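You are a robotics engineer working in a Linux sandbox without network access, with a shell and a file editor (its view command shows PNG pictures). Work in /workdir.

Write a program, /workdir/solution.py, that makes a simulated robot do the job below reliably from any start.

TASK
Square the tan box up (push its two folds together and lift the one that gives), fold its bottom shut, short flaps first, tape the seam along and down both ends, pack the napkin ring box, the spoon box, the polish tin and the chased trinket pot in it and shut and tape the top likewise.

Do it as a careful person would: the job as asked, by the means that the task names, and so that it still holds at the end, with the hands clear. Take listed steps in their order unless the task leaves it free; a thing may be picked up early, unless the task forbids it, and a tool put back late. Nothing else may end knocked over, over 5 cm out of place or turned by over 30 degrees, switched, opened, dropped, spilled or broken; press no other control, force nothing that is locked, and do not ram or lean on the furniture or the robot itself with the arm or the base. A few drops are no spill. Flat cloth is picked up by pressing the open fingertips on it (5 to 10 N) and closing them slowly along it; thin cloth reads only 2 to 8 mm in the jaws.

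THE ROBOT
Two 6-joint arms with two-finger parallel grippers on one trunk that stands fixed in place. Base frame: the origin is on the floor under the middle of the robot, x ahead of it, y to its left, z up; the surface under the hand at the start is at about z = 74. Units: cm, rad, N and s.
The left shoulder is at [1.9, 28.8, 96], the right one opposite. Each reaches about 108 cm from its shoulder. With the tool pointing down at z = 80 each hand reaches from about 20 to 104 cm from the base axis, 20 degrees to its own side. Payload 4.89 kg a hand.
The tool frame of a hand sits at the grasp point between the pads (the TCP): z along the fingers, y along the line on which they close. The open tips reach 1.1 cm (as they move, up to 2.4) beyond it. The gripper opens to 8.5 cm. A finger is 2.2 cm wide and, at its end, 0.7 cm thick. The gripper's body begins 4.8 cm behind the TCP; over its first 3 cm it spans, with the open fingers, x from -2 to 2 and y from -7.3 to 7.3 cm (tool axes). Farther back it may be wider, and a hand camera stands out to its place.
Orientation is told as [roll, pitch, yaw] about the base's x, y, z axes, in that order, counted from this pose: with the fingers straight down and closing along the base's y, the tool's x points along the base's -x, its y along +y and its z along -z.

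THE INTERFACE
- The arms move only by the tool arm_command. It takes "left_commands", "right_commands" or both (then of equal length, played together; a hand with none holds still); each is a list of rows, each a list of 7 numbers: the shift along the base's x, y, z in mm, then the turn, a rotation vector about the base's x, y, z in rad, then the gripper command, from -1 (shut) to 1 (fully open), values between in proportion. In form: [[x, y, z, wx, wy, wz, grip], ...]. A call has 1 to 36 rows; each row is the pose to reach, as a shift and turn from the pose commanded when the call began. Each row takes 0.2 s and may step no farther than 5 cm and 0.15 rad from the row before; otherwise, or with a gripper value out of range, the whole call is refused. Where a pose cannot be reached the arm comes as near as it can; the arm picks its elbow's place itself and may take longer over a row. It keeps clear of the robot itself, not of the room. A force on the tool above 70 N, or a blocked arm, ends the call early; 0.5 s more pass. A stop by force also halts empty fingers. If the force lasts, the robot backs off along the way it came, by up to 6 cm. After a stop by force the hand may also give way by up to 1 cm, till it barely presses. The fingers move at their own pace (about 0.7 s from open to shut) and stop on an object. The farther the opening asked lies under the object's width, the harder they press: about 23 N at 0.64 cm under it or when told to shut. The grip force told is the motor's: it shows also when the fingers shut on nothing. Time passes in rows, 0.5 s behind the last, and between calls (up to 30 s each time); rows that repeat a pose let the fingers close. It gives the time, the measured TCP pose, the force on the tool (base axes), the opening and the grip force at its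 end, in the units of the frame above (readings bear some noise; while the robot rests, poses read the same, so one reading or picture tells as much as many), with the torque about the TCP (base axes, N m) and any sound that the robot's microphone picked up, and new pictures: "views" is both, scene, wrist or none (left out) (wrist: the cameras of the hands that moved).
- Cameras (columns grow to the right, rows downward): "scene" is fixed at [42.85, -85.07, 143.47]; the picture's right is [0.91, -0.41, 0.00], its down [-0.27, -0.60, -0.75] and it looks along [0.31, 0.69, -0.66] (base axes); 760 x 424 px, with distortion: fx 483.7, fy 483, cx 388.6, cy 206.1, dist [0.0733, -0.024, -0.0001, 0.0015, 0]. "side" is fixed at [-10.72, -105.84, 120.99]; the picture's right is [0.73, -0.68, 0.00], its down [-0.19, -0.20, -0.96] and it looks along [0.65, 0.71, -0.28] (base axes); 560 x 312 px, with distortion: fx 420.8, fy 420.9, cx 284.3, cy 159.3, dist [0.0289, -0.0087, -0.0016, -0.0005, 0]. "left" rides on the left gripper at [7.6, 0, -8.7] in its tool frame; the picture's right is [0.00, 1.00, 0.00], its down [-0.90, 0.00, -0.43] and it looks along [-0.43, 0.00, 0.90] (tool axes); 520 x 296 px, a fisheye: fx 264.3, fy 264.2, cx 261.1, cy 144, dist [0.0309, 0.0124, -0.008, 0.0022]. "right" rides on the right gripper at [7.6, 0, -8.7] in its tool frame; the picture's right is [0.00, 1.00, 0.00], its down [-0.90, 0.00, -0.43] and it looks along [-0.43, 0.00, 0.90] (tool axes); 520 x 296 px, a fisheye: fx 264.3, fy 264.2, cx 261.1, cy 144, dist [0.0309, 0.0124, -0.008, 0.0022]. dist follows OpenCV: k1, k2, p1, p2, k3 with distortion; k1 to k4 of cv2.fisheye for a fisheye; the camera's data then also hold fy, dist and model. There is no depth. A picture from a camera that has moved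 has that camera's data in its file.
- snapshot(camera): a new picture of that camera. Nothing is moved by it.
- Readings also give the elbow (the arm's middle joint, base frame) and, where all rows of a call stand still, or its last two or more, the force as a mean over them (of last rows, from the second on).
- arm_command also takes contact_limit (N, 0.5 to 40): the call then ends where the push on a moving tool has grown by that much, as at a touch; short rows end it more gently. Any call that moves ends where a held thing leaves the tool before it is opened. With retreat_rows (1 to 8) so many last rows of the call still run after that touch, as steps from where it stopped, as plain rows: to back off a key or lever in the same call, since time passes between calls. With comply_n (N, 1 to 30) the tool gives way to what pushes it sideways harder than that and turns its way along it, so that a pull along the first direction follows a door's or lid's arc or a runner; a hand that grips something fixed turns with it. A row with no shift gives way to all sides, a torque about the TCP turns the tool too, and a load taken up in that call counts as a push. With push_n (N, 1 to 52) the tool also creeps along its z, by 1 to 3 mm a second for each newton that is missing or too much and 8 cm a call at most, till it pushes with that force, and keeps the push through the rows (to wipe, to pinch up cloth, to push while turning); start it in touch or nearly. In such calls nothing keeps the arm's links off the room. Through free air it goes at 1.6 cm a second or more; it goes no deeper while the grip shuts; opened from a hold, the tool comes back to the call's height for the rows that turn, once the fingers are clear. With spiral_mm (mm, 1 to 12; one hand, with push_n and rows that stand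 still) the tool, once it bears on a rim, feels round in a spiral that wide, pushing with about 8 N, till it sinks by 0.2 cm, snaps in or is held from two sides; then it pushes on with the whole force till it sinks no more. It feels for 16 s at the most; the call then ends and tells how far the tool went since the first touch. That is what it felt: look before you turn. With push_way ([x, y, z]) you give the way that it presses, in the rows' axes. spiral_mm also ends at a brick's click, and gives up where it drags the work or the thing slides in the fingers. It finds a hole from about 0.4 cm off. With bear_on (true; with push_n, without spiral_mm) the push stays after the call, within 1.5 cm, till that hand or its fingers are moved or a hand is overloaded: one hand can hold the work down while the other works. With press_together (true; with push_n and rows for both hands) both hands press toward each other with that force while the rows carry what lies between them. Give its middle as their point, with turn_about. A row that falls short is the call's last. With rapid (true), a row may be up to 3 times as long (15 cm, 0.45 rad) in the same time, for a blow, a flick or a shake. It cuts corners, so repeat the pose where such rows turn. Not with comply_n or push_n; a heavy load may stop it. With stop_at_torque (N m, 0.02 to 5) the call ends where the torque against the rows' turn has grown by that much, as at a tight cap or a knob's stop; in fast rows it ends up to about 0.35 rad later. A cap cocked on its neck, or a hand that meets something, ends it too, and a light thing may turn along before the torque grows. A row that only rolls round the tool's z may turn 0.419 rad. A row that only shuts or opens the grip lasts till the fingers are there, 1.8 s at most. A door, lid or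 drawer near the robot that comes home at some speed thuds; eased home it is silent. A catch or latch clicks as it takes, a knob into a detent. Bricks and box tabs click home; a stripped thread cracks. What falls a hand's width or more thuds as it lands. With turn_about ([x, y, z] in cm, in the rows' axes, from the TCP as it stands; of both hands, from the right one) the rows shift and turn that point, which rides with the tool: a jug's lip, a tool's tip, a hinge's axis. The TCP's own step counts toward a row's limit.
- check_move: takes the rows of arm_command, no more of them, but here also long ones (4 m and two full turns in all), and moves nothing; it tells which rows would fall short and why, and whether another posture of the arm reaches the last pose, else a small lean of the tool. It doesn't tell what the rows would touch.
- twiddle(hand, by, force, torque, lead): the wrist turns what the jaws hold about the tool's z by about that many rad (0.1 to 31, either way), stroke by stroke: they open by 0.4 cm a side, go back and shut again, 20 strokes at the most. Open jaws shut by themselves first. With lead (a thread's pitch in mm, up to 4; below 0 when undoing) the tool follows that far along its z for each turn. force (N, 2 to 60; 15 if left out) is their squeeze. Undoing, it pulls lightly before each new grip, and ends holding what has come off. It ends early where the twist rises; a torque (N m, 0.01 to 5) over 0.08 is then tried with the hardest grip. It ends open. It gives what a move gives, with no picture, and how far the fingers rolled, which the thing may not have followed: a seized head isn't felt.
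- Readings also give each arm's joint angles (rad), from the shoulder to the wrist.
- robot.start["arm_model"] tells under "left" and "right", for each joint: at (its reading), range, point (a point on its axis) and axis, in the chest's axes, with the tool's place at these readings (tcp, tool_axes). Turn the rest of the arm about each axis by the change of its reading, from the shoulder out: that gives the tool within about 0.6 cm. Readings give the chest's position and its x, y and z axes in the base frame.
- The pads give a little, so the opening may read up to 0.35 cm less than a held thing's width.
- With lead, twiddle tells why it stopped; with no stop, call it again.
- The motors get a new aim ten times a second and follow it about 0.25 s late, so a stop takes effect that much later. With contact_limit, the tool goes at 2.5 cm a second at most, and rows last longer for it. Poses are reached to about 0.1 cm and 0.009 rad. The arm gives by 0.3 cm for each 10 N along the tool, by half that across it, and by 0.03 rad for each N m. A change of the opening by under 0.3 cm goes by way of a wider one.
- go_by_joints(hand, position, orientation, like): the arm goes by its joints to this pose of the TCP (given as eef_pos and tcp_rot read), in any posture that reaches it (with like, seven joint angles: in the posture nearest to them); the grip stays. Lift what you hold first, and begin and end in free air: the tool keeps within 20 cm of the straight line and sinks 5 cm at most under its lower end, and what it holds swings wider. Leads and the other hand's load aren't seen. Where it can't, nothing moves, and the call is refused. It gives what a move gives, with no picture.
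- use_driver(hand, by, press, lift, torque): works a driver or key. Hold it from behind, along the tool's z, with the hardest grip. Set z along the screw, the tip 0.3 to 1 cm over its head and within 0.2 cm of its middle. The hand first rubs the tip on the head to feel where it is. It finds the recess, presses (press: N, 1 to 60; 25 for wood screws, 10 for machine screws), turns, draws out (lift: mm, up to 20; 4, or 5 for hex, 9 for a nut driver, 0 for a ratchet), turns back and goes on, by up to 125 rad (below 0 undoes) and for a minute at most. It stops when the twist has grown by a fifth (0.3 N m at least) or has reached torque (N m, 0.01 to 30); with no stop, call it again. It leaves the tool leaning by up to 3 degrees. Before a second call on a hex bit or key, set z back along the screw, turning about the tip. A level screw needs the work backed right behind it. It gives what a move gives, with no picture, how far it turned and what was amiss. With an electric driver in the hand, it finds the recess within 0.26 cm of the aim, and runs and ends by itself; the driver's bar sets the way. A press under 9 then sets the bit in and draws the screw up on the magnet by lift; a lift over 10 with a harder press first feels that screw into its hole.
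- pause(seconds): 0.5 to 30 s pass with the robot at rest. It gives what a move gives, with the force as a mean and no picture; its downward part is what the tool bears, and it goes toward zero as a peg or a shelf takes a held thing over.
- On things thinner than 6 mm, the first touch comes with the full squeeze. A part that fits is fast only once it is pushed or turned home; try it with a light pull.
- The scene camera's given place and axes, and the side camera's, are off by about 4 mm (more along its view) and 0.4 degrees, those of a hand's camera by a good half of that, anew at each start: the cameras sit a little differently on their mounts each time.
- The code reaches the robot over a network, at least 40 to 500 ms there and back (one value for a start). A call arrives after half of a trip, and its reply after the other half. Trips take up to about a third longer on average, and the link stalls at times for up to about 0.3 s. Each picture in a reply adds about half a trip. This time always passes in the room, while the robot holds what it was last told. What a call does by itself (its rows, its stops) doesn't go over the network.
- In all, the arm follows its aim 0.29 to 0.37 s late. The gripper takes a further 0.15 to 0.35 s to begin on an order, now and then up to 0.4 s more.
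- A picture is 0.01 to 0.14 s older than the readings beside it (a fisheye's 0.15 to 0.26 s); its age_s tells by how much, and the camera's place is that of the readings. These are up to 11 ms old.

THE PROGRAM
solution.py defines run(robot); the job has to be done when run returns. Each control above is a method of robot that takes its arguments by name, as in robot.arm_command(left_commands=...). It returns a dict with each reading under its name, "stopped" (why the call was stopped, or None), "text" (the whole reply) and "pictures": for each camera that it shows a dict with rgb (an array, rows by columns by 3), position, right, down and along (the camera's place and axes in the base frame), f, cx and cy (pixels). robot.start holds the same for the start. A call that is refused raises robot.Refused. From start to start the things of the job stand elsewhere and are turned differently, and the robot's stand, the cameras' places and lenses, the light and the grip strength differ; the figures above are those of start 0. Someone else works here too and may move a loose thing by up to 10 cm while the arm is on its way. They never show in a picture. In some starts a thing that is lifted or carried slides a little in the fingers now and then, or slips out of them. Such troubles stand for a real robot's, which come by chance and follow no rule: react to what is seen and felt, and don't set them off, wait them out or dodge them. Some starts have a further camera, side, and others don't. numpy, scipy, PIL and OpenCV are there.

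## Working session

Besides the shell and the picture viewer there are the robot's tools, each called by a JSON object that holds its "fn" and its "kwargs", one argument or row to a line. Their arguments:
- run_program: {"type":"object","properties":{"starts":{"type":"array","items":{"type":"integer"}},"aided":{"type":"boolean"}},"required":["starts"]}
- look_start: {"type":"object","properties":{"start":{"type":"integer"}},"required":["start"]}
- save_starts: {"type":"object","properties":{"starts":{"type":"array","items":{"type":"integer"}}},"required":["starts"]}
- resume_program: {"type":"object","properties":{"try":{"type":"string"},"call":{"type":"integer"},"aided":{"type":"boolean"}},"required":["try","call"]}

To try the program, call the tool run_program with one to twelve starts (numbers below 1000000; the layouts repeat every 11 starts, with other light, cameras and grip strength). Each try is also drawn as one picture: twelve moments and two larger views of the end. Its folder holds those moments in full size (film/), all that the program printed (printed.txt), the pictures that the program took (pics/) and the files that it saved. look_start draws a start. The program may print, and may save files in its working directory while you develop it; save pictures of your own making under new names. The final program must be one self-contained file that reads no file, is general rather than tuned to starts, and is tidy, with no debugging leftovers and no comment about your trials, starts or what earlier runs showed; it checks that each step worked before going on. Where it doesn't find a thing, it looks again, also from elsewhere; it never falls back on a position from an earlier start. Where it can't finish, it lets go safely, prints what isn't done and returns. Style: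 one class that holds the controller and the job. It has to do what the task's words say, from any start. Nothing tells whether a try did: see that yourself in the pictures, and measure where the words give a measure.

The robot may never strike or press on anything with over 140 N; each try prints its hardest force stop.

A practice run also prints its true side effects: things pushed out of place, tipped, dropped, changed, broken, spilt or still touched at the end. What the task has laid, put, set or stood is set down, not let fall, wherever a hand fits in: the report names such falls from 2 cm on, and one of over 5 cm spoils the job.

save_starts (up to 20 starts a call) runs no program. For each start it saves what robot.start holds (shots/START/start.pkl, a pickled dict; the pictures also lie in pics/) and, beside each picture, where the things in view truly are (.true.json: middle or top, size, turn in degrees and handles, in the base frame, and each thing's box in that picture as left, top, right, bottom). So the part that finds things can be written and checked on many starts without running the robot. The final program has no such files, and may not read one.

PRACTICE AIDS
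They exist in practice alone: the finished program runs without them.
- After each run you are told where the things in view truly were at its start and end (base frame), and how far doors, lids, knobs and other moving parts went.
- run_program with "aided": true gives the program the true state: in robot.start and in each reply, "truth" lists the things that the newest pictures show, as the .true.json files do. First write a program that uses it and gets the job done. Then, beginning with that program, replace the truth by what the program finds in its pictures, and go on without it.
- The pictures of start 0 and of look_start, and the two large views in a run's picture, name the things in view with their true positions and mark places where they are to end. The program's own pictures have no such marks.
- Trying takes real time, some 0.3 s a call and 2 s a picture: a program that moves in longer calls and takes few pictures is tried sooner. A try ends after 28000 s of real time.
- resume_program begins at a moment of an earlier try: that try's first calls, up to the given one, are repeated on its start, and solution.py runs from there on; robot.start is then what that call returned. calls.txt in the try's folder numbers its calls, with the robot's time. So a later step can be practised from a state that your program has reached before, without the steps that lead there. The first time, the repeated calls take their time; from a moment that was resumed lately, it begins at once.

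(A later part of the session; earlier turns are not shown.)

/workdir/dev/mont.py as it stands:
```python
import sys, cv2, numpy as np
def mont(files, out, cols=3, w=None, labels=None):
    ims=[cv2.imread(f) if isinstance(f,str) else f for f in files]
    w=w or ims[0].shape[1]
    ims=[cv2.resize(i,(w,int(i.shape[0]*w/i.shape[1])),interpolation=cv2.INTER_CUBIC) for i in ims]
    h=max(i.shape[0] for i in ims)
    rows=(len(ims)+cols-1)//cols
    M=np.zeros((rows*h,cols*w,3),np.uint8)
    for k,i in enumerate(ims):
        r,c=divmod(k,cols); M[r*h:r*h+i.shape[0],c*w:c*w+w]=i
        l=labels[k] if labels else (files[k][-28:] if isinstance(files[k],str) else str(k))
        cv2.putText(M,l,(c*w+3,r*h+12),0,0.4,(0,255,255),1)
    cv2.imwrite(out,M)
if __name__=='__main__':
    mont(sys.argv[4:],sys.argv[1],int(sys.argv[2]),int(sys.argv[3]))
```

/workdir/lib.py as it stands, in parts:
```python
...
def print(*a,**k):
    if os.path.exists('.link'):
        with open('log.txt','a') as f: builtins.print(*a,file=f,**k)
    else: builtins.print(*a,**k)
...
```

{"fn": "run_program", "kwargs": {
  "starts": [0,1,2,3,4,5,6,7,8,9,10],
  "aided": true
}}

```text
start 0: the program crashed; ended at 18 s after 11 calls; force stops 0; side effects: none; picture: runs/022_start0/film.png
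truly, at the start (base frame, cm): tan box middle [86.0, -28.5, 74.2], turned -118.0 degrees; napkin ring box middle [66.2, -5.4, 76.2], turned 68.0 degrees; tan box inside top [81.6, -26.2, 81.8], turned -118.0 degrees; spoon box middle [86.0, -3.7, 75.3], turned -119.0 degrees; polish tin middle [73.1, 17.5, 75.5], turned 70.0 degrees; chased trinket pot middle [85.9, 13.8, 75.9], turned -24.0 degrees; tan box back bottom flap middle [70.7, -37.3, 75.1], turned to 0.0 degrees (shut 90.0, open 0.0); tan box right bottom flap middle [69.3, -40.6, 74.4], turned to -0.0 degrees (shut 90.0, open 0.0); tan box back wall middle [78.9, -41.8, 75.1], turned to 178.0 degrees (shut 90.0, open 0.0); tan box front bottom flap middle [77.7, -24.1, 74.2], turned to 0.0 degrees (shut 90.0, open 0.0); tan box right wall middle [77.3, -44.9, 74.4], turned to 2.0 degrees (shut 90.0, open 0.0); tan box left bottom flap middle [79.7, -21.2, 74.8], turned to 0.0 degrees (shut 90.0, open 0.0); tan box left wall middle [87.6, -25.4, 74.8], turned to 2.0 degrees (shut 90.0, open 0.0); tan box back top flap middle [87.2, -46.2, 75.1], turned to 0.0 degrees (shut 90.0, open 0.0); tan box right top flap middle [85.2, -49.1, 74.4], turned to -0.0 degrees (shut 90.0, open 0.0); tan box front top flap middle [94.3, -32.9, 74.2], turned to 0.0 degrees (shut 90.0, open 0.0)
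truly, at the end (base frame, cm): tan box middle [86.0, -28.5, 74.2], turned -118.0 degrees; napkin ring box middle [66.2, -5.4, 76.2], turned 68.0 degrees; tan box inside top [81.6, -26.2, 81.8], turned -118.0 degrees; spoon box middle [86.0, -3.7, 75.3], turned -119.0 degrees; polish tin middle [73.1, 17.5, 75.5], turned 70.0 degrees; chased trinket pot middle [85.9, 13.8, 75.9], turned -24.0 degrees; tan box left bottom flap middle [79.7, -21.2, 74.8], turned to 0.0 degrees (shut 90.0, open 0.0); tan box front bottom flap middle [77.7, -24.1, 74.2], turned to 0.0 degrees (shut 90.0, open 0.0); tan box left wall middle [87.6, -25.4, 74.8], turned to 2.0 degrees (shut 90.0, open 0.0)
truly, parts that move: tan box back bottom flap turns from 90 (shut) to 0 (open) degrees: 0 at the start, 0 to 0 on the way, 0 at the end; tan box right bottom flap turns from 90 (shut) to 0 (open) degrees: -0 at the start, -0 to -0 on the way, -0 at the end; tan box back wall turns from 90 (shut) to 0 (open) degrees: 178 at the start, 178 to 178 on the way, 178 at the end; tan box front bottom flap turns from 90 (shut) to 0 (open) degrees: 0 at the start, 0 to 0 on the way, 0 at the end; tan box right wall turns from 90 (shut) to 0 (open) degrees: 2 at the start, 2 to 2 on the way, 2 at the end; tan box left bottom flap turns from 90 (shut) to 0 (open) degrees: 0 at the start, 0 to 0 on the way, 0 at the end; tan box left wall turns from 90 (shut) to 0 (open) degrees: 2 at the start, 2 to 2 on the way, 2 at the end; tan box back top flap turns from 90 (shut) to 0 (open) degrees: 0 at the start, 0 to 0 on the way, 0 at the end
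Traceback (most recent call last):
  File "solution.py", line 25, in run
    t=T['blue tape gun']; G0=rot(Z,t['yaw']); p=A(*t['handles'][0])+G0@A(4.3,0,.4)
      ~^^^^^^^^^^^^^^^^^
KeyError: 'blue tape gun'

start 1: the program crashed; ended at 12 s after 9 calls; force stops 0; side effects: none; picture: runs/022_start1/film.png
truly, at the start (base frame, cm): tan box middle [83.5, -14.6, 74.2], turned -118.0 degrees; napkin ring box middle [99.3, 14.8, 76.2], turned -109.0 degrees; tan box inside top [79.1, -12.3, 81.8], turned -118.0 degrees; spoon box middle [87.9, 10.0, 75.3], turned 91.0 degrees; polish tin middle [73.2, 10.1, 75.5], turned -179.0 degrees; chased trinket pot middle [69.4, 23.0, 75.9], turned -63.0 degrees; tan box back wall middle [76.4, -27.8, 75.1], turned to 178.0 degrees (shut 90.0, open 0.0); tan box right wall middle [74.8, -31.0, 74.4], turned to 2.0 degrees (shut 90.0, open 0.0); tan box right bottom flap middle [66.8, -26.7, 74.4], turned to -0.0 degrees (shut 90.0, open 0.0); tan box back bottom flap middle [68.2, -23.4, 75.1], turned to 0.0 degrees (shut 90.0, open 0.0); tan box back top flap middle [84.7, -32.3, 75.1], turned to 0.0 degrees (shut 90.0, open 0.0); tan box front bottom flap middle [75.2, -10.2, 74.2], turned to 0.0 degrees (shut 90.0, open 0.0); tan box front top flap middle [91.8, -19.0, 74.2], turned to 0.0 degrees (shut 90.0, open 0.0); tan box left wall middle [85.2, -11.5, 74.8], turned to 2.0 degrees (shut 90.0, open 0.0); tan box left bottom flap middle [77.2, -7.3, 74.8], turned to 0.0 degrees (shut 90.0, open 0.0); tan box left top flap middle [93.1, -15.8, 74.8], turned to 0.0 degrees (shut 90.0, open 0.0)
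truly, at the end (base frame, cm): tan box middle [83.5, -14.6, 74.2], turned -118.0 degrees; napkin ring box middle [99.3, 14.8, 76.2], turned -109.0 degrees; tan box inside top [79.1, -12.3, 81.8], turned -118.0 degrees; spoon box middle [87.9, 10.0, 75.3], turned 91.0 degrees; polish tin middle [73.2, 10.1, 75.5], turned -179.0 degrees; chased trinket pot middle [69.4, 23.0, 75.9], turned -63.0 degrees; tan box left bottom flap middle [77.2, -7.3, 74.8], turned to 0.0 degrees (shut 90.0, open 0.0); tan box front bottom flap middle [75.2, -10.2, 74.2], turned to 0.0 degrees (shut 90.0, open 0.0); tan box left wall middle [85.2, -11.5, 74.8], turned to 2.0 degrees (shut 90.0, open 0.0)
truly, parts that move: tan box back wall turns from 90 (shut) to 0 (open) degrees: 178 at the start, 178 to 178 on the way, 178 at the end; tan box right wall turns from 90 (shut) to 0 (open) degrees: 2 at the start, 2 to 2 on the way, 2 at the end; tan box right bottom flap turns from 90 (shut) to 0 (open) degrees: -0 at the start, -0 to -0 on the way, -0 at the end; tan box back bottom flap turns from 90 (shut) to 0 (open) degrees: 0 at the start, 0 to 0 on the way, 0 at the end; tan box back top flap turns from 90 (shut) to 0 (open) degrees: 0 at the start, 0 to 0 on the way, 0 at the end; tan box front bottom flap turns from 90 (shut) to 0 (open) degrees: 0 at the start, 0 to 0 on the way, 0 at the end; tan box front top flap turns from 90 (shut) to 0 (open) degrees: 0 at the start, 0 to 0 on the way, 0 at the end; tan box left wall turns from 90 (shut) to 0 (open) degrees: 2 at the start, 2 to 2 on the way, 2 at the end
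Traceback (most recent call last):
  File "solution.py", line 25, in run
    t=T['blue tape gun']; G0=rot(Z,t['yaw']); p=A(*t['handles'][0])+G0@A(4.3,0,.4)
      ~^^^^^^^^^^^^^^^^^
KeyError: 'blue tape gun'

start 2: the program crashed; ended at 17 s after 11 calls; force stops 0; side effects: none; picture: runs/022_start2/film.png
truly, at the start (base frame, cm): tan box middle [76.2, -15.9, 74.2], turned -63.0 degrees; napkin ring box middle [97.4, 17.2, 76.2], turned -14.0 degrees; tan box inside top [71.8, -18.2, 81.8], turned -63.0 degrees; spoon box middle [77.5, 10.2, 75.3], turned 76.0 degrees; polish tin middle [80.0, 22.8, 75.5], turned -150.0 degrees; chased trinket pot middle [64.7, 12.9, 75.9], turned 100.0 degrees; tan box back bottom flap middle [74.8, -33.5, 75.1], turned to 0.0 degrees (shut 90.0, open 0.0); tan box right bottom flap middle [76.8, -36.5, 74.4], turned to -0.0 degrees (shut 90.0, open 0.0); tan box front bottom flap middle [67.9, -20.2, 74.2], turned to 0.0 degrees (shut 90.0, open 0.0); tan box back wall middle [83.1, -29.2, 75.1], turned to 178.0 degrees (shut 90.0, open 0.0); tan box left bottom flap middle [66.6, -16.9, 74.8], turned to 0.0 degrees (shut 90.0, open 0.0); tan box left wall middle [74.6, -12.8, 74.8], turned to 2.0 degrees (shut 90.0, open 0.0); blue tape gun middle [83.6, -48.0, 76.9], turned 3.0 degrees; tan box back top flap middle [91.5, -24.9, 75.1], turned to 0.0 degrees (shut 90.0, open 0.0); tan box right top flap middle [92.7, -28.2, 74.4], turned to -0.0 degrees (shut 90.0, open 0.0); tan box front top flap middle [84.6, -11.6, 74.2], turned to 0.0 degrees (shut 90.0, open 0.0)
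truly, at the end (base frame, cm): tan box middle [76.2, -15.9, 74.2], turned -63.0 degrees; napkin ring box middle [97.4, 17.2, 76.2], turned -14.0 degrees; tan box inside top [71.8, -18.2, 81.8], turned -63.0 degrees; spoon box middle [77.5, 10.2, 75.3], turned 76.0 degrees; polish tin middle [80.0, 22.8, 75.5], turned -150.0 degrees; chased trinket pot middle [64.7, 12.9, 75.9], turned 100.0 degrees; tan box left wall middle [74.6, -12.8, 74.8], turned to 2.0 degrees (shut 90.0, open 0.0); tan box left top flap middle [82.6, -8.7, 74.8], turned to 0.0 degrees (shut 90.0, open 0.0); tan box left bottom flap middle [66.6, -16.9, 74.8], turned to 0.0 degrees (shut 90.0, open 0.0); tan box front top flap middle [84.6, -11.6, 74.2], turned to 0.0 degrees (shut 90.0, open 0.0); tan box front bottom flap middle [67.9, -20.2, 74.2], turned to 0.0 degrees (shut 90.0, open 0.0)
truly, parts that move: tan box back bottom flap turns from 90 (shut) to 0 (open) degrees: 0 at the start, 0 to 0 on the way, 0 at the end; tan box right bottom flap turns from 90 (shut) to 0 (open) degrees: -0 at the start, -0 to -0 on the way, -0 at the end; tan box front bottom flap turns from 90 (shut) to 0 (open) degrees: 0 at the start, 0 to 0 on the way, 0 at the end; tan box back wall turns from 90 (shut) to 0 (open) degrees: 178 at the start, 178 to 178 on the way, 178 at the end; tan box left bottom flap turns from 90 (shut) to 0 (open) degrees: 0 at the start, 0 to 0 on the way, 0 at the end; tan box left wall turns from 90 (shut) to 0 (open) degrees: 2 at the start, 2 to 2 on the way, 2 at the end; tan box back top flap turns from 90 (shut) to 0 (open) degrees: 0 at the start, 0 to 0 on the way, 0 at the end; tan box right top flap turns from 90 (shut) to 0 (open) degrees: -0 at the start, -0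 to -0 on the way, -0 at the end
Traceback (most recent call last):
  File "solution.py", line 25, in run
    t=T['blue tape gun']; G0=rot(Z,t['yaw']); p=A(*t['handles'][0])+G0@A(4.3,0,.4)
      ~^^^^^^^^^^^^^^^^^
KeyError: 'blue tape gun'

start 3: the program crashed; ended at 15 s after 11 calls; force stops 0; side effects: none; picture: runs/022_start3/film.png
truly, at the start (base frame, cm): napkin ring box middle [81.2, 19.5, 76.2], turned 54.0 degrees; tan box inside top [83.3, -6.5, 81.8], turned -122.0 degrees; spoon box middle [91.8, 17.1, 75.3], turned -88.0 degrees; polish tin middle [68.7, 10.0, 75.5], turned -118.0 degrees; chased trinket pot middle [68.4, 20.8, 75.9], turned -155.0 degrees; tan box right bottom flap middle [70.0, -20.0, 74.4], turned to -0.0 degrees (shut 90.0, open 0.0); tan box back bottom flap middle [71.6, -16.9, 75.1], turned to 0.0 degrees (shut 90.0, open 0.0); tan box right wall middle [77.6, -24.8, 74.4], turned to 2.0 degrees (shut 90.0, open 0.0); tan box back wall middle [79.5, -21.9, 75.1], turned to 178.0 degrees (shut 90.0, open 0.0); tan box left bottom flap middle [81.7, -1.4, 74.8], turned to 0.0 degrees (shut 90.0, open 0.0); tan box front bottom flap middle [79.5, -4.2, 74.2], turned to 0.0 degrees (shut 90.0, open 0.0); tan box right top flap middle [85.2, -29.6, 74.4], turned to -0.0 degrees (shut 90.0, open 0.0); tan box back top flap middle [87.4, -26.9, 75.1], turned to 0.0 degrees (shut 90.0, open 0.0)
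truly, at the end (base frame, cm): napkin ring box middle [81.2, 19.5, 76.2], turned 54.0 degrees; tan box inside top [83.3, -6.5, 81.8], turned -122.0 degrees; spoon box middle [91.8, 17.1, 75.3], turned -88.0 degrees; polish tin middle [68.7, 10.0, 75.5], turned -118.0 degrees; chased trinket pot middle [68.4, 20.8, 75.9], turned -155.0 degrees; tan box left bottom flap middle [81.7, -1.4, 74.8], turned to 0.0 degrees (shut 90.0, open 0.0); tan box front bottom flap middle [79.5, -4.2, 74.2], turned to 0.0 degrees (shut 90.0, open 0.0); tan box left wall middle [89.4, -6.2, 74.8], turned to 2.0 degrees (shut 90.0, open 0.0); tan box back bottom flap middle [71.6, -16.9, 75.1], turned to 0.0 degrees (shut 90.0, open 0.0); tan box right bottom flap middle [70.0, -20.0, 74.4], turned to -0.0 degrees (shut 90.0, open 0.0)
truly, parts that move: tan box right bottom flap turns from 90 (shut) to 0 (open) degrees: -0 at the start, -0 to -0 on the way, -0 at the end; tan box back bottom flap turns from 90 (shut) to 0 (open) degrees: 0 at the start, 0 to 0 on the way, 0 at the end; tan box right wall turns from 90 (shut) to 0 (open) degrees: 2 at the start, 2 to 2 on the way, 2 at the end; tan box back wall turns from 90 (shut) to 0 (open) degrees: 178 at the start, 178 to 178 on the way, 178 at the end; tan box left bottom flap turns from 90 (shut) to 0 (open) degrees: 0 at the start, 0 to 0 on the way, 0 at the end; tan box front bottom flap turns from 90 (shut) to 0 (open) degrees: 0 at the start, 0 to 0 on the way, 0 at the end; tan box right top flap turns from 90 (shut) to 0 (open) degrees: -0 at the start, -0 to -0 on the way, -0 at the end; tan box back top flap turns from 90 (shut) to 0 (open) degrees: 0 at the start, 0 to 0 on the way, 0 at the end
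Traceback (most recent call last):
  File "solution.py", line 25, in run
    t=T['blue tape gun']; G0=rot(Z,t['yaw']); p=A(*t['handles'][0])+G0@A(4.3,0,.4)
      ~^^^^^^^^^^^^^^^^^
KeyError: 'blue tape gun'

start 4: the program crashed; ended at 18 s after 11 calls; force stops 0; side effects: none; picture: runs/022_start4/film.png
truly, at the start (base frame, cm): tan box middle [82.6, -3.9, 74.2], turned -107.0 degrees; napkin ring box middle [77.7, 18.2, 76.2], turned -89.0 degrees; tan box inside top [77.9, -2.5, 81.8], turned -107.0 degrees; spoon box middle [65.4, 17.3, 75.3], turned 19.0 degrees; polish tin middle [65.0, 3.7, 75.5], turned -10.0 degrees; chased trinket pot middle [71.6, 30.6, 75.9], turned 97.0 degrees; tan box back bottom flap middle [69.3, -15.5, 75.1], turned to 0.0 degrees (shut 90.0, open 0.0); tan box right bottom flap middle [68.6, -19.0, 74.4], turned to -0.0 degrees (shut 90.0, open 0.0); tan box back wall middle [78.3, -18.3, 75.1], turned to 178.0 degrees (shut 90.0, open 0.0); tan box right wall middle [77.2, -21.7, 74.4], turned to 2.0 degrees (shut 90.0, open 0.0); tan box front bottom flap middle [73.7, -1.2, 74.2], turned to 0.0 degrees (shut 90.0, open 0.0); tan box left bottom flap middle [75.1, 2.0, 74.8], turned to 0.0 degrees (shut 90.0, open 0.0); tan box right top flap middle [85.8, -24.3, 74.4], turned to -0.0 degrees (shut 90.0, open 0.0); tan box back top flap middle [87.2, -21.0, 75.1], turned to 0.0 degrees (shut 90.0, open 0.0); tan box left wall middle [83.7, -0.6, 74.8], turned to 2.0 degrees (shut 90.0, open 0.0); tan box front top flap middle [91.6, -6.7, 74.2], turned to 0.0 degrees (shut 90.0, open 0.0)
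truly, at the end (base frame, cm): napkin ring box middle [77.7, 18.2, 76.2], turned -89.0 degrees; tan box inside top [77.9, -2.5, 81.8], turned -107.0 degrees; spoon box middle [65.4, 17.3, 75.3], turned 19.0 degrees; polish tin middle [65.0, 3.7, 75.5], turned -10.0 degrees; chased trinket pot middle [71.6, 30.6, 75.9], turned 97.0 degrees; tan box left bottom flap middle [75.1, 2.0, 74.8], turned to 0.0 degrees (shut 90.0, open 0.0); tan box front bottom flap middle [73.7, -1.2, 74.2], turned to 0.0 degrees (shut 90.0, open 0.0); tan box left wall middle [83.7, -0.6, 74.8], turned to 2.0 degrees (shut 90.0, open 0.0); tan box left top flap middle [92.3, -3.2, 74.8], turned to 0.0 degrees (shut 90.0, open 0.0)
truly, parts that move: tan box back bottom flap turns from 90 (shut) to 0 (open) degrees: 0 at the start, 0 to 0 on the way, 0 at the end; tan box right bottom flap turns from 90 (shut) to 0 (open) degrees: -0 at the start, -0 to -0 on the way, -0 at the end; tan box back wall turns from 90 (shut) to 0 (open) degrees: 178 at the start, 178 to 178 on the way, 178 at the end; tan box right wall turns from 90 (shut) to 0 (open) degrees: 2 at the start, 2 to 2 on the way, 2 at the end; tan box front bottom flap turns from 90 (shut) to 0 (open) degrees: 0 at the start, 0 to 0 on the way, 0 at the end; tan box left bottom flap turns from 90 (shut) to 0 (open) degrees: 0 at the start, 0 to 0 on the way, 0 at the end; tan box right top flap turns from 90 (shut) to 0 (open) degrees: -0 at the start, -0 to -0 on the way, -0 at the end; tan box back top flap turns from 90 (shut) to 0 (open) degrees: 0 at the start, 0 to 0 on the way, 0 at the end
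Traceback (most recent call last):
  File "solution.py", line 25, in run
    t=T['blue tape gun']; G0=rot(Z,t['yaw']); p=A(*t['handles'][0])+G0@A(4.3,0,.4)
      ~^^^^^^^^^^^^^^^^^
KeyError: 'blue tape gun'

start 5: the program crashed; ended at 13 s after 11 calls; force stops 0; side effects: none; picture: runs/022_start5/film.png
truly, at the start (base frame, cm): tan box middle [73.5, -18.4, 74.2], turned -36.0 degrees; napkin ring box middle [94.5, 5.4, 76.2], turned 108.0 degrees; tan box inside top [70.6, -22.4, 81.8], turned -36.0 degrees; spoon box middle [79.8, 11.0, 75.3], turned -86.0 degrees; polish tin middle [61.4, -1.9, 75.5], turned 3.0 degrees; chased trinket pot middle [71.0, 13.1, 75.9], turned 80.0 degrees; tan box front bottom flap middle [68.0, -26.0, 74.2], turned to 0.0 degrees (shut 90.0, open 0.0); tan box back bottom flap middle [80.1, -34.8, 75.1], turned to 0.0 degrees (shut 90.0, open 0.0); tan box left bottom flap middle [65.4, -23.6, 74.8], turned to 0.0 degrees (shut 90.0, open 0.0); tan box right bottom flap middle [83.2, -36.5, 74.4], turned to -0.0 degrees (shut 90.0, open 0.0); blue tape gun middle [86.5, -51.8, 76.9], turned 19.0 degrees; tan box back wall middle [85.7, -27.2, 75.1], turned to 178.0 degrees (shut 90.0, open 0.0); tan box left wall middle [70.7, -16.3, 74.8], turned to 2.0 degrees (shut 90.0, open 0.0); tan box right wall middle [88.5, -29.3, 74.4], turned to 2.0 degrees (shut 90.0, open 0.0); tan box left top flap middle [76.0, -9.0, 74.8], turned to 0.0 degrees (shut 90.0, open 0.0)
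truly, at the end (base frame, cm): tan box middle [73.5, -18.4, 74.2], turned -36.0 degrees; napkin ring box middle [94.5, 5.4, 76.2], turned 108.0 degrees; tan box inside top [70.6, -22.4, 81.8], turned -36.0 degrees; spoon box middle [79.8, 11.0, 75.3], turned -86.0 degrees; polish tin middle [61.4, -1.9, 75.5], turned 3.0 degrees; chased trinket pot middle [71.0, 13.1, 75.9], turned 80.0 degrees; tan box left top flap middle [76.0, -9.0, 74.8], turned to 0.0 degrees (shut 90.0, open 0.0); tan box front top flap middle [79.1, -10.8, 74.2], turned to 0.0 degrees (shut 90.0, open 0.0); tan box left wall middle [70.7, -16.3, 74.8], turned to 2.0 degrees (shut 90.0, open 0.0); tan box left bottom flap middle [65.4, -23.6, 74.8], turned to 0.0 degrees (shut 90.0, open 0.0); tan box front bottom flap middle [68.0, -26.0, 74.2], turned to 0.0 degrees (shut 90.0, open 0.0); tan box back top flap middle [91.2, -19.6, 75.1], turned to 0.0 degrees (shut 90.0, open 0.0)
truly, parts that move: tan box front bottom flap turns from 90 (shut) to 0 (open) degrees: 0 at the start, 0 to 0 on the way, 0 at the end; tan box back bottom flap turns from 90 (shut) to 0 (open) degrees: 0 at the start, 0 to 0 on the way, 0 at the end; tan box left bottom flap turns from 90 (shut) to 0 (open) degrees: 0 at the start, 0 to 0 on the way, 0 at the end; tan box right bottom flap turns from 90 (shut) to 0 (open) degrees: -0 at the start, -0 to -0 on the way, -0 at the end; tan box back wall turns from 90 (shut) to 0 (open) degrees: 178 at the start, 178 to 178 on the way, 178 at the end; tan box left wall turns from 90 (shut) to 0 (open) degrees: 2 at the start, 2 to 2 on the way, 2 at the end; tan box right wall turns from 90 (shut) to 0 (open) degrees: 2 at the start, 2 to 2 on the way, 2 at the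 end; tan box left top flap turns from 90 (shut) to 0 (open) degrees: 0 at the start, 0 to 0 on the way, 0 at the end
Traceback (most recent call last):
  File "solution.py", line 25, in run
    t=T['blue tape gun']; G0=rot(Z,t['yaw']); p=A(*t['handles'][0])+G0@A(4.3,0,.4)
      ~^^^^^^^^^^^^^^^^^
KeyError: 'blue tape gun'

start 6: the program crashed; ended at 20 s after 11 calls; force stops 0; side effects: none; picture: runs/022_start6/film.png
truly, at the start (base frame, cm): tan box middle [79.0, -7.2, 74.2], turned -78.0 degrees; napkin ring box middle [100.4, 13.7, 76.2], turned 139.0 degrees; tan box inside top [74.2, -8.2, 81.8], turned -78.0 degrees; spoon box middle [81.7, 13.2, 75.3], turned -80.0 degrees; polish tin middle [71.9, 16.9, 75.5], turned 34.0 degrees; chased trinket pot middle [63.8, 26.3, 75.9], turned 91.0 degrees; tan box back bottom flap middle [72.9, -23.8, 75.1], turned to 0.0 degrees (shut 90.0, open 0.0); tan box right bottom flap middle [74.0, -27.2, 74.4], turned to -0.0 degrees (shut 90.0, open 0.0); tan box back wall middle [82.1, -21.9, 75.1], turned to 178.0 degrees (shut 90.0, open 0.0); blue tape gun middle [81.8, -40.9, 76.9], turned 17.0 degrees; tan box front bottom flap middle [69.8, -9.1, 74.2], turned to 0.0 degrees (shut 90.0, open 0.0); tan box left bottom flap middle [69.5, -5.6, 74.8], turned to 0.0 degrees (shut 90.0, open 0.0); tan box back top flap middle [91.3, -19.9, 75.1], turned to 0.0 degrees (shut 90.0, open 0.0); tan box left wall middle [78.3, -3.8, 74.8], turned to 2.0 degrees (shut 90.0, open 0.0); tan box front top flap middle [88.2, -5.3, 74.2], turned to 0.0 degrees (shut 90.0, open 0.0); tan box left top flap middle [87.1, -1.9, 74.8], turned to 0.0 degrees (shut 90.0, open 0.0)
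truly, at the end (base frame, cm): tan box middle [79.0, -7.2, 74.2], turned -78.0 degrees; napkin ring box middle [100.4, 13.7, 76.2], turned 139.0 degrees; tan box inside top [74.2, -8.2, 81.8], turned -78.0 degrees; spoon box middle [81.7, 13.2, 75.3], turned -80.0 degrees; polish tin middle [71.9, 16.9, 75.5], turned 34.0 degrees; chased trinket pot middle [63.8, 26.3, 75.9], turned 91.0 degrees; tan box left bottom flap middle [69.5, -5.6, 74.8], turned to 0.0 degrees (shut 90.0, open 0.0); tan box left wall middle [78.3, -3.8, 74.8], turned to 2.0 degrees (shut 90.0, open 0.0); tan box front bottom flap middle [69.8, -9.1, 74.2], turned to 0.0 degrees (shut 90.0, open 0.0); tan box left top flap middle [87.1, -1.9, 74.8], turned to 0.0 degrees (shut 90.0, open 0.0)
truly, parts that move: tan box back bottom flap turns from 90 (shut) to 0 (open) degrees: 0 at the start, 0 to 0 on the way, 0 at the end; tan box right bottom flap turns from 90 (shut) to 0 (open) degrees: -0 at the start, -0 to -0 on the way, -0 at the end; tan box back wall turns from 90 (shut) to 0 (open) degrees: 178 at the start, 178 to 178 on the way, 178 at the end; tan box front bottom flap turns from 90 (shut) to 0 (open) degrees: 0 at the start, 0 to 0 on the way, 0 at the end; tan box left bottom flap turns from 90 (shut) to 0 (open) degrees: 0 at the start, 0 to 0 on the way, 0 at the end; tan box back top flap turns from 90 (shut) to 0 (open) degrees: 0 at the start, 0 to 0 on the way, 0 at the end; tan box left wall turns from 90 (shut) to 0 (open) degrees: 2 at the start, 2 to 2 on the way, 2 at the end; tan box front top flap turns from 90 (shut) to 0 (open) degrees: 0 at the start, 0 to 0 on the way, 0 at the end
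Traceback (most recent call last):
  File "solution.py", line 25, in run
    t=T['blue tape gun']; G0=rot(Z,t['yaw']); p=A(*t['handles'][0])+G0@A(4.3,0,.4)
      ~^^^^^^^^^^^^^^^^^
KeyError: 'blue tape gun'

start 7: the program crashed; ended at 15 s after 11 calls; force stops 0; side effects: none; picture: runs/022_start7/film.png
truly, at the start (base frame, cm): tan box middle [76.5, -2.5, 74.2], turned -90.0 degrees; napkin ring box middle [79.1, 32.4, 76.2], turned 133.0 degrees; tan box inside top [71.5, -2.5, 81.8], turned -90.0 degrees; spoon box middle [65.6, 31.2, 75.3], turned 130.0 degrees; polish tin middle [75.6, 16.8, 75.5], turned 123.0 degrees; chased trinket pot middle [95.1, 10.9, 75.9], turned -151.0 degrees; tan box right bottom flap middle [67.5, -21.0, 74.4], turned to -0.0 degrees (shut 90.0, open 0.0); tan box back bottom flap middle [67.1, -17.5, 75.1], turned to 0.0 degrees (shut 90.0, open 0.0); tan box right wall middle [76.5, -21.0, 74.4], turned to 2.0 degrees (shut 90.0, open 0.0); tan box back wall middle [76.5, -17.5, 75.1], turned to 178.0 degrees (shut 90.0, open 0.0); tan box right top flap middle [85.5, -21.0, 74.4], turned to -0.0 degrees (shut 90.0, open 0.0); blue tape gun middle [78.9, -43.6, 76.9], turned 10.0 degrees; tan box back top flap middle [85.9, -17.5, 75.1], turned to 0.0 degrees (shut 90.0, open 0.0); tan box front bottom flap middle [67.1, -2.5, 74.2], turned to 0.0 degrees (shut 90.0, open 0.0); tan box left bottom flap middle [67.5, 1.0, 74.8], turned to 0.0 degrees (shut 90.0, open 0.0); tan box left wall middle [76.5, 1.0, 74.8], turned to 2.0 degrees (shut 90.0, open 0.0)
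truly, at the end (base frame, cm): tan box middle [76.5, -2.5, 74.2], turned -90.0 degrees; napkin ring box middle [79.1, 32.4, 76.2], turned 133.0 degrees; tan box inside top [71.5, -2.5, 81.8], turned -90.0 degrees; spoon box middle [65.6, 31.2, 75.3], turned 130.0 degrees; polish tin middle [75.6, 16.8, 75.5], turned 123.0 degrees; chased trinket pot middle [95.1, 10.9, 75.9], turned -151.0 degrees; tan box left top flap middle [85.5, 1.0, 74.8], turned to 0.0 degrees (shut 90.0, open 0.0); tan box front top flap middle [85.9, -2.5, 74.2], turned to 0.0 degrees (shut 90.0, open 0.0); tan box left wall middle [76.5, 1.0, 74.8], turned to 2.0 degrees (shut 90.0, open 0.0); tan box left bottom flap middle [67.5, 1.0, 74.8], turned to 0.0 degrees (shut 90.0, open 0.0); tan box front bottom flap middle [67.1, -2.5, 74.2], turned to 0.0 degrees (shut 90.0, open 0.0); leaflet middle [114.4, -10.0, 87.3], turned -90.0 degrees; tan box back top flap middle [85.9, -17.5, 75.1], turned to 0.0 degrees (shut 90.0, open 0.0); tan box back wall middle [76.5, -17.5, 75.1], turned to 178.0 degrees (shut 90.0, open 0.0); tan box right top flap middle [85.5, -21.0, 74.4], turned to -0.0 degrees (shut 90.0, open 0.0); tan box right wall middle [76.5, -21.0, 74.4], turned to 2.0 degrees (shut 90.0, open 0.0)
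truly, parts that move: tan box right bottom flap turns from 90 (shut) to 0 (open) degrees: -0 at the start, -0 to -0 on the way, -0 at the end; tan box back bottom flap turns from 90 (shut) to 0 (open) degrees: 0 at the start, 0 to 0 on the way, 0 at the end; tan box right wall turns from 90 (shut) to 0 (open) degrees: 2 at the start, 2 to 2 on the way, 2 at the end; tan box back wall turns from 90 (shut) to 0 (open) degrees: 178 at the start, 178 to 178 on the way, 178 at the end; tan box right top flap turns from 90 (shut) to 0 (open) degrees: -0 at the start, -0 to -0 on the way, -0 at the end; tan box back top flap turns from 90 (shut) to 0 (open) degrees: 0 at the start, 0 to 0 on the way, 0 at the end; tan box front bottom flap turns from 90 (shut) to 0 (open) degrees: 0 at the start, 0 to 0 on the way, 0 at the end; tan box left bottom flap turns from 90 (shut) to 0 (open) degrees: 0 at the start, 0 to 0 on the way, 0 at the end
Traceback (most recent call last):
  File "solution.py", line 25, in run
    t=T['blue tape gun']; G0=rot(Z,t['yaw']); p=A(*t['handles'][0])+G0@A(4.3,0,.4)
      ~^^^^^^^^^^^^^^^^^
KeyError: 'blue tape gun'

start 8: the program crashed; ended at 12 s after 11 calls; force stops 0; side effects: none; picture: runs/022_start8/film.png
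truly, at the start (base frame, cm): tan box middle [75.8, -21.1, 74.2], turned -94.0 degrees; napkin ring box middle [102.1, -3.0, 76.2], turned -158.0 degrees; tan box inside top [70.9, -20.7, 81.8], turned -94.0 degrees; spoon box middle [88.2, 7.2, 75.3], turned 161.0 degrees; polish tin middle [71.3, 4.8, 75.5], turned -92.0 degrees; chased trinket pot middle [85.9, -3.5, 75.9], turned 14.0 degrees; tan box back bottom flap middle [65.3, -35.3, 75.1], turned to 0.0 degrees (shut 90.0, open 0.0); tan box right bottom flap middle [65.5, -38.8, 74.4], turned to -0.0 degrees (shut 90.0, open 0.0); tan box back wall middle [74.7, -36.0, 75.1], turned to 178.0 degrees (shut 90.0, open 0.0); tan box right wall middle [74.4, -39.5, 74.4], turned to 2.0 degrees (shut 90.0, open 0.0); tan box right top flap middle [83.4, -40.2, 74.4], turned to -0.0 degrees (shut 90.0, open 0.0); tan box back top flap middle [84.0, -36.7, 75.1], turned to 0.0 degrees (shut 90.0, open 0.0); tan box front bottom flap middle [66.4, -20.4, 74.2], turned to 0.0 degrees (shut 90.0, open 0.0); tan box left bottom flap middle [67.1, -16.9, 74.8], turned to 0.0 degrees (shut 90.0, open 0.0); tan box left wall middle [76.1, -17.6, 74.8], turned to 2.0 degrees (shut 90.0, open 0.0); tan box front top flap middle [85.2, -21.8, 74.2], turned to 0.0 degrees (shut 90.0, open 0.0)
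truly, at the end (base frame, cm): tan box middle [75.8, -21.1, 74.2], turned -94.0 degrees; napkin ring box middle [102.1, -3.0, 76.2], turned -158.0 degrees; tan box inside top [70.9, -20.7, 81.8], turned -94.0 degrees; spoon box middle [88.2, 7.2, 75.3], turned 161.0 degrees; polish tin middle [71.3, 4.8, 75.5], turned -92.0 degrees; chased trinket pot middle [85.9, -3.5, 75.9], turned 14.0 degrees; tan box left top flap middle [85.0, -18.2, 74.8], turned to 0.0 degrees (shut 90.0, open 0.0); tan box left wall middle [76.1, -17.6, 74.8], turned to 2.0 degrees (shut 90.0, open 0.0); tan box front top flap middle [85.2, -21.8, 74.2], turned to 0.0 degrees (shut 90.0, open 0.0); tan box left bottom flap middle [67.1, -16.9, 74.8], turned to 0.0 degrees (shut 90.0, open 0.0); tan box front bottom flap middle [66.4, -20.4, 74.2], turned to 0.0 degrees (shut 90.0, open 0.0); tan box back wall middle [74.7, -36.0, 75.1], turned to 178.0 degrees (shut 90.0, open 0.0); tan box back top flap middle [84.0, -36.7, 75.1], turned to 0.0 degrees (shut 90.0, open 0.0); tan box back bottom flap middle [65.3, -35.3, 75.1], turned to 0.0 degrees (shut 90.0, open 0.0); tan box right top flap middle [83.4, -40.2, 74.4], turned to -0.0 degrees (shut 90.0, open 0.0); tan box right wall middle [74.4, -39.5, 74.4], turned to 2.0 degrees (shut 90.0, open 0.0)
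truly, parts that move: tan box back bottom flap turns from 90 (shut) to 0 (open) degrees: 0 at the start, 0 to 0 on the way, 0 at the end; tan box right bottom flap turns from 90 (shut) to 0 (open) degrees: -0 at the start, -0 to -0 on the way, -0 at the end; tan box back wall turns from 90 (shut) to 0 (open) degrees: 178 at the start, 178 to 178 on the way, 178 at the end; tan box right wall turns from 90 (shut) to 0 (open) degrees: 2 at the start, 2 to 2 on the way, 2 at the end; tan box right top flap turns from 90 (shut) to 0 (open) degrees: -0 at the start, -0 to -0 on the way, -0 at the end; tan box back top flap turns from 90 (shut) to 0 (open) degrees: 0 at the start, 0 to 0 on the way, 0 at the end; tan box front bottom flap turns from 90 (shut) to 0 (open) degrees: 0 at the start, 0 to 0 on the way, 0 at the end; tan box left bottom flap turns from 90 (shut) to 0 (open) degrees: 0 at the start, 0 to 0 on the way, 0 at the end
Traceback (most recent call last):
  File "solution.py", line 25, in run
    t=T['blue tape gun']; G0=rot(Z,t['yaw']); p=A(*t['handles'][0])+G0@A(4.3,0,.4)
      ~^^^^^^^^^^^^^^^^^
KeyError: 'blue tape gun'

start 9: the program crashed; ended at 16 s after 11 calls; force stops 0; side effects: none; picture: runs/022_start9/film.png
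truly, at the start (base frame, cm): tan box middle [81.5, -12.5, 74.2], turned -90.0 degrees; napkin ring box middle [92.8, 5.6, 76.2], turned -109.0 degrees; tan box inside top [76.5, -12.5, 81.8], turned -90.0 degrees; spoon box middle [73.9, 26.4, 75.3], turned 142.0 degrees; polish tin middle [85.1, 23.8, 75.5], turned 87.0 degrees; chased trinket pot middle [72.3, 2.1, 75.9], turned 171.0 degrees; tan box back bottom flap middle [72.1, -27.5, 75.1], turned to 0.0 degrees (shut 90.0, open 0.0); tan box front bottom flap middle [72.1, -12.5, 74.2], turned to 0.0 degrees (shut 90.0, open 0.0); tan box left bottom flap middle [72.5, -9.0, 74.8], turned to 0.0 degrees (shut 90.0, open 0.0); tan box right bottom flap middle [72.5, -31.0, 74.4], turned to -0.0 degrees (shut 90.0, open 0.0); tan box back wall middle [81.5, -27.5, 75.1], turned to 178.0 degrees (shut 90.0, open 0.0); tan box left wall middle [81.5, -9.0, 74.8], turned to 2.0 degrees (shut 90.0, open 0.0); tan box right wall middle [81.5, -31.0, 74.4], turned to 2.0 degrees (shut 90.0, open 0.0); tan box back top flap middle [90.9, -27.5, 75.1], turned to 0.0 degrees (shut 90.0, open 0.0); tan box front top flap middle [90.9, -12.5, 74.2], turned to 0.0 degrees (shut 90.0, open 0.0); tan box left top flap middle [90.5, -9.0, 74.8], turned to 0.0 degrees (shut 90.0, open 0.0)
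truly, at the end (base frame, cm): tan box middle [81.5, -12.5, 74.2], turned -90.0 degrees; napkin ring box middle [92.8, 5.6, 76.2], turned -109.0 degrees; tan box inside top [76.5, -12.5, 81.8], turned -90.0 degrees; spoon box middle [73.9, 26.4, 75.3], turned 142.0 degrees; polish tin middle [85.1, 23.8, 75.5], turned 87.0 degrees; chased trinket pot middle [72.3, 2.1, 75.9], turned 171.0 degrees; tan box left bottom flap middle [72.5, -9.0, 74.8], turned to 0.0 degrees (shut 90.0, open 0.0); tan box front bottom flap middle [72.1, -12.5, 74.2], turned to 0.0 degrees (shut 90.0, open 0.0); tan box left wall middle [81.5, -9.0, 74.8], turned to 2.0 degrees (shut 90.0, open 0.0); tan box left top flap middle [90.5, -9.0, 74.8], turned to 0.0 degrees (shut 90.0, open 0.0); tan box front top flap middle [90.9, -12.5, 74.2], turned to 0.0 degrees (shut 90.0, open 0.0); tan box back bottom flap middle [72.1, -27.5, 75.1], turned to 0.0 degrees (shut 90.0, open 0.0); tan box back wall middle [81.5, -27.5, 75.1], turned to 178.0 degrees (shut 90.0, open 0.0); tan box right bottom flap middle [72.5, -31.0, 74.4], turned to -0.0 degrees (shut 90.0, open 0.0); tan box right wall middle [81.5, -31.0, 74.4], turned to 2.0 degrees (shut 90.0, open 0.0); tan box back top flap middle [90.9, -27.5, 75.1], turned to 0.0 degrees (shut 90.0, open 0.0)
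truly, parts that move: tan box back bottom flap turns from 90 (shut) to 0 (open) degrees: 0 at the start, 0 to 0 on the way, 0 at the end; tan box front bottom flap turns from 90 (shut) to 0 (open) degrees: 0 at the start, 0 to 0 on the way, 0 at the end; tan box left bottom flap turns from 90 (shut) to 0 (open) degrees: 0 at the start, 0 to 0 on the way, 0 at the end; tan box right bottom flap turns from 90 (shut) to 0 (open) degrees: -0 at the start, -0 to -0 on the way, -0 at the end; tan box back wall turns from 90 (shut) to 0 (open) degrees: 178 at the start, 178 to 178 on the way, 178 at the end; tan box left wall turns from 90 (shut) to 0 (open) degrees: 2 at the start, 2 to 2 on the way, 2 at the end; tan box right wall turns from 90 (shut) to 0 (open) degrees: 2 at the start, 2 to 2 on the way, 2 at the end; tan box back top flap turns from 90 (shut) to 0 (open) degrees: 0 at the start, 0 to 0 on the way, 0 at the end
Traceback (most recent call last):
  File "solution.py", line 25, in run
    t=T['blue tape gun']; G0=rot(Z,t['yaw']); p=A(*t['handles'][0])+G0@A(4.3,0,.4)
      ~^^^^^^^^^^^^^^^^^
KeyError: 'blue tape gun'

start 10: the program crashed; ended at 14 s after 11 calls; force stops 0; side effects: none; picture: runs/022_start10/film.png
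truly, at the start (base frame, cm): tan box middle [79.2, -6.0, 74.2], turned -75.0 degrees; napkin ring box middle [96.1, 35.7, 76.2], turned 145.0 degrees; tan box inside top [74.4, -7.3, 81.8], turned -75.0 degrees; spoon box middle [78.9, 12.0, 75.3], turned 179.0 degrees; polish tin middle [77.0, 41.2, 75.5], turned -23.0 degrees; chased trinket pot middle [87.7, 20.8, 75.9], turned 177.0 degrees; tan box back bottom flap middle [74.1, -22.9, 75.1], turned to 0.0 degrees (shut 90.0, open 0.0); tan box right bottom flap middle [75.4, -26.2, 74.4], turned to -0.0 degrees (shut 90.0, open 0.0); tan box front bottom flap middle [70.1, -8.4, 74.2], turned to 0.0 degrees (shut 90.0, open 0.0); tan box left bottom flap middle [69.6, -4.9, 74.8], turned to 0.0 degrees (shut 90.0, open 0.0); tan box back wall middle [83.1, -20.4, 75.1], turned to 178.0 degrees (shut 90.0, open 0.0); tan box right wall middle [84.1, -23.8, 74.4], turned to 2.0 degrees (shut 90.0, open 0.0); tan box left wall middle [78.2, -2.6, 74.8], turned to 2.0 degrees (shut 90.0, open 0.0); blue tape gun middle [81.9, -47.2, 76.9], turned 25.0 degrees; tan box back top flap middle [92.2, -17.9, 75.1], turned to 0.0 degrees (shut 90.0, open 0.0); tan box right top flap middle [92.7, -21.4, 74.4], turned to -0.0 degrees (shut 90.0, open 0.0)
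truly, at the end (base frame, cm): tan box middle [79.2, -6.0, 74.2], turned -75.0 degrees; napkin ring box middle [96.1, 35.7, 76.2], turned 145.0 degrees; tan box inside top [74.4, -7.3, 81.8], turned -75.0 degrees; spoon box middle [78.9, 12.0, 75.3], turned 179.0 degrees; polish tin middle [77.0, 41.2, 75.5], turned -23.0 degrees; chased trinket pot middle [87.7, 20.8, 75.9], turned 177.0 degrees; tan box left top flap middle [86.9, -0.2, 74.8], turned to 0.0 degrees (shut 90.0, open 0.0); tan box left wall middle [78.2, -2.6, 74.8], turned to 2.0 degrees (shut 90.0, open 0.0); tan box front top flap middle [88.2, -3.5, 74.2], turned to 0.0 degrees (shut 90.0, open 0.0); tan box left bottom flap middle [69.6, -4.9, 74.8], turned to 0.0 degrees (shut 90.0, open 0.0); tan box front bottom flap middle [70.1, -8.4, 74.2], turned to 0.0 degrees (shut 90.0, open 0.0); tan box back top flap middle [92.2, -17.9, 75.1], turned to 0.0 degrees (shut 90.0, open 0.0); tan box back wall middle [83.1, -20.4, 75.1], turned to 178.0 degrees (shut 90.0, open 0.0)
truly, parts that move: tan box back bottom flap turns from 90 (shut) to 0 (open) degrees: 0 at the start, 0 to 0 on the way, 0 at the end; tan box right bottom flap turns from 90 (shut) to 0 (open) degrees: -0 at the start, -0 to -0 on the way, -0 at the end; tan box front bottom flap turns from 90 (shut) to 0 (open) degrees: 0 at the start, 0 to 0 on the way, 0 at the end; tan box left bottom flap turns from 90 (shut) to 0 (open) degrees: 0 at the start, 0 to 0 on the way, 0 at the end; tan box back wall turns from 90 (shut) to 0 (open) degrees: 178 at the start, 178 to 178 on the way, 178 at the end; tan box right wall turns from 90 (shut) to 0 (open) degrees: 2 at the start, 2 to 2 on the way, 2 at the end; tan box left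 wall turns from 90 (shut) to 0 (open) degrees: 2 at the start, 2 to 2 on the way, 2 at the end; tan box back top flap turns from 90 (shut) to 0 (open) degrees: 0 at the start, 0 to 0 on the way, 0 at the end
Traceback (most recent call last):
  File "solution.py", line 25, in run
    t=T['blue tape gun']; G0=rot(Z,t['yaw']); p=A(*t['handles'][0])+G0@A(4.3,0,.4)
      ~^^^^^^^^^^^^^^^^^
KeyError: 'blue tape gun'
```

```bash
cd /workdir; python3 dev/mont.py dev/m.png 4 480 runs/022_start{0,1,4,5,8,10}/v0[12]*.png
```

```text
(no output)
```

View /workdir/dev/m.png

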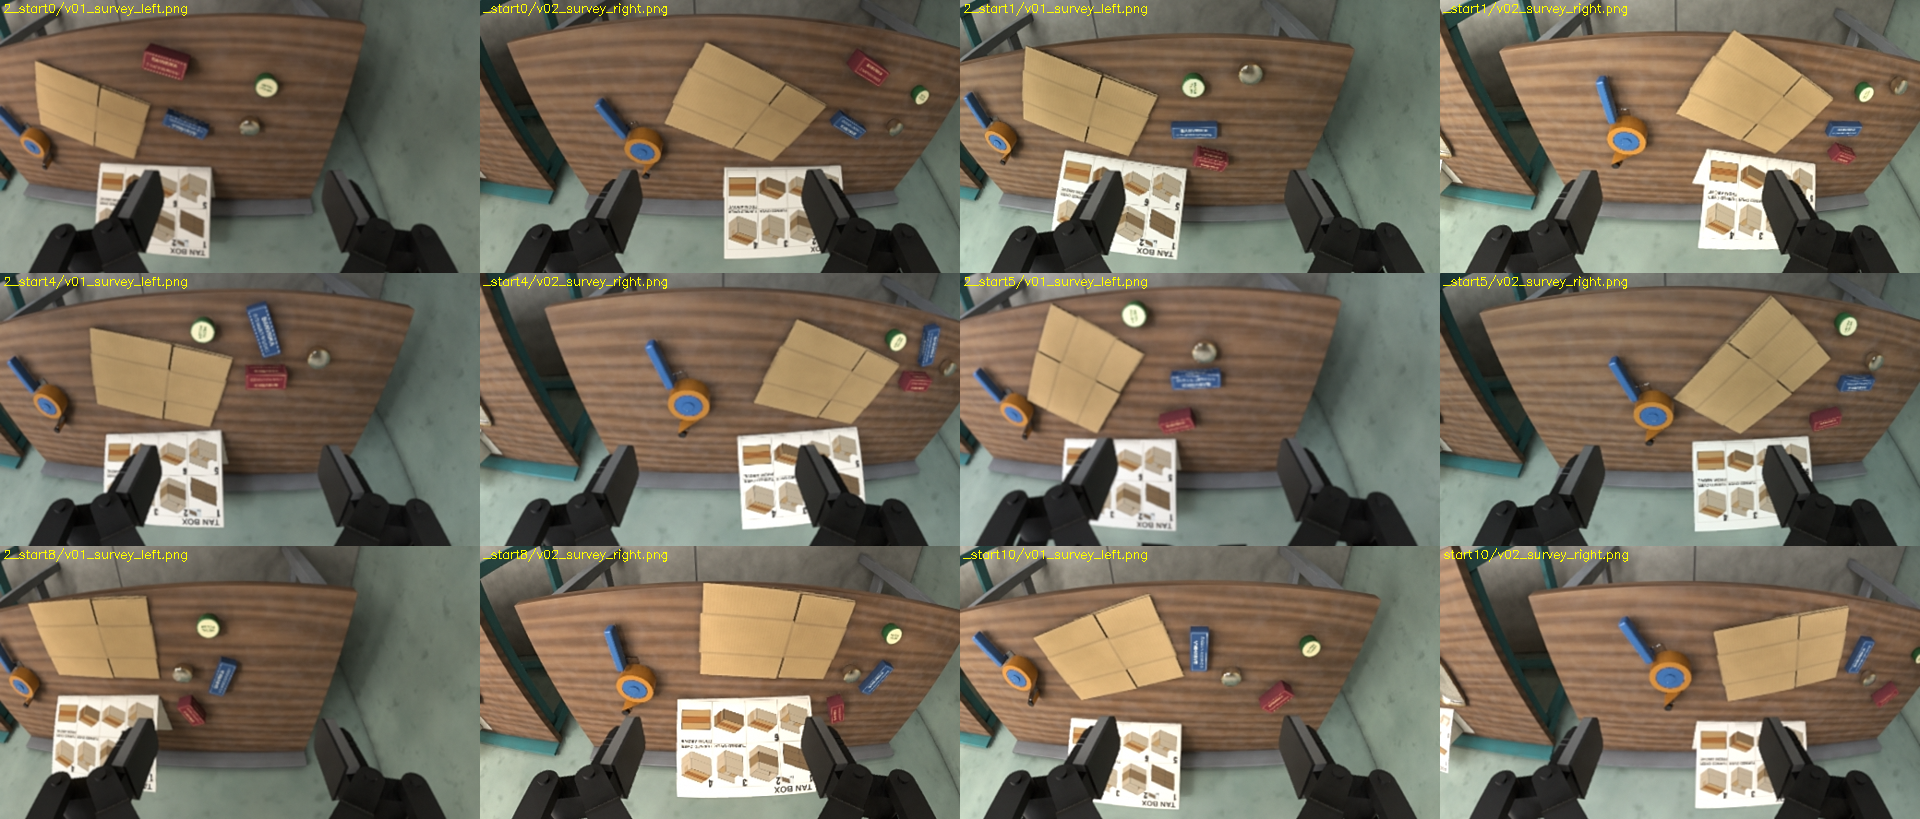

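```bash
cd /workdir; python3 -c "
import pickle,glob
for f in sorted(glob.glob('runs/022_start4/v*.pkl')):
    r=pickle.load(open(f,'rb')); print(f,[t['name'] for t in r['truth'] if 'flap' not in t['name'] and 'wall' not in t['name']])
print(r.keys(), {k:(v if k!='rgb' else 0) for k,v in r['pictures']['left'].items()})
"; ls runs/022_start4/pics; python3 dev/mont.py dev/m.png 4 480 runs/022_start{0,2,5,8,10}/v0[3456]*.png
```

```text
runs/022_start4/v01_survey_left.pkl ['napkin ring box', 'tan box inside', 'spoon box', 'polish tin', 'chased trinket pot']
runs/022_start4/v02_survey_right.pkl ['napkin ring box', 'tan box inside', 'spoon box', 'polish tin', 'chased trinket pot']
runs/022_start4/v03_napkin.pkl ['tan box', 'napkin ring box', 'tan box inside', 'spoon box', 'polish tin', 'chased trinket pot']
runs/022_start4/v04_spoon.pkl ['napkin ring box', 'tan box inside', 'spoon box', 'polish tin', 'chased trinket pot']
runs/022_start4/v05_polish.pkl ['napkin ring box', 'tan box inside', 'spoon box', 'polish tin', 'chased trinket pot']
runs/022_start4/v06_chased.pkl ['napkin ring box', 'tan box inside', 'spoon box', 'polish tin', 'chased trinket pot']
dict_keys(['stopped', 'text', 'taken', 'truth', 'pictures']) {'position': array([57.96, 35.34, 91.32]), 'right': array([ 3.387e-01,  9.409e-01, -5.000e-04]), 'down': array([ 0.6346, -0.2281,  0.7385]), 'along': array([ 0.6947, -0.2503, -0.6743]), 'f': 264.3, 'cx': 261.1, 'cy': 144.0, 'fy': 264.2, 'dist': array([ 0.0309,  0.0124, -0.008 ,  0.0022]), 'model': 'fisheye', 'age_s': 0.234, 'rgb': 0}
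000_left.json
000_left.png
000_right.json
000_right.png
000_scene.json
000_scene.png
000_side.json
000_side.png
002_left.json
002_left.png
003_right.json
003_right.png
006_left.json
006_left.png
008_left.json
008_left.png
011_left.json
011_left.png
013_left.json
013_left.png
```

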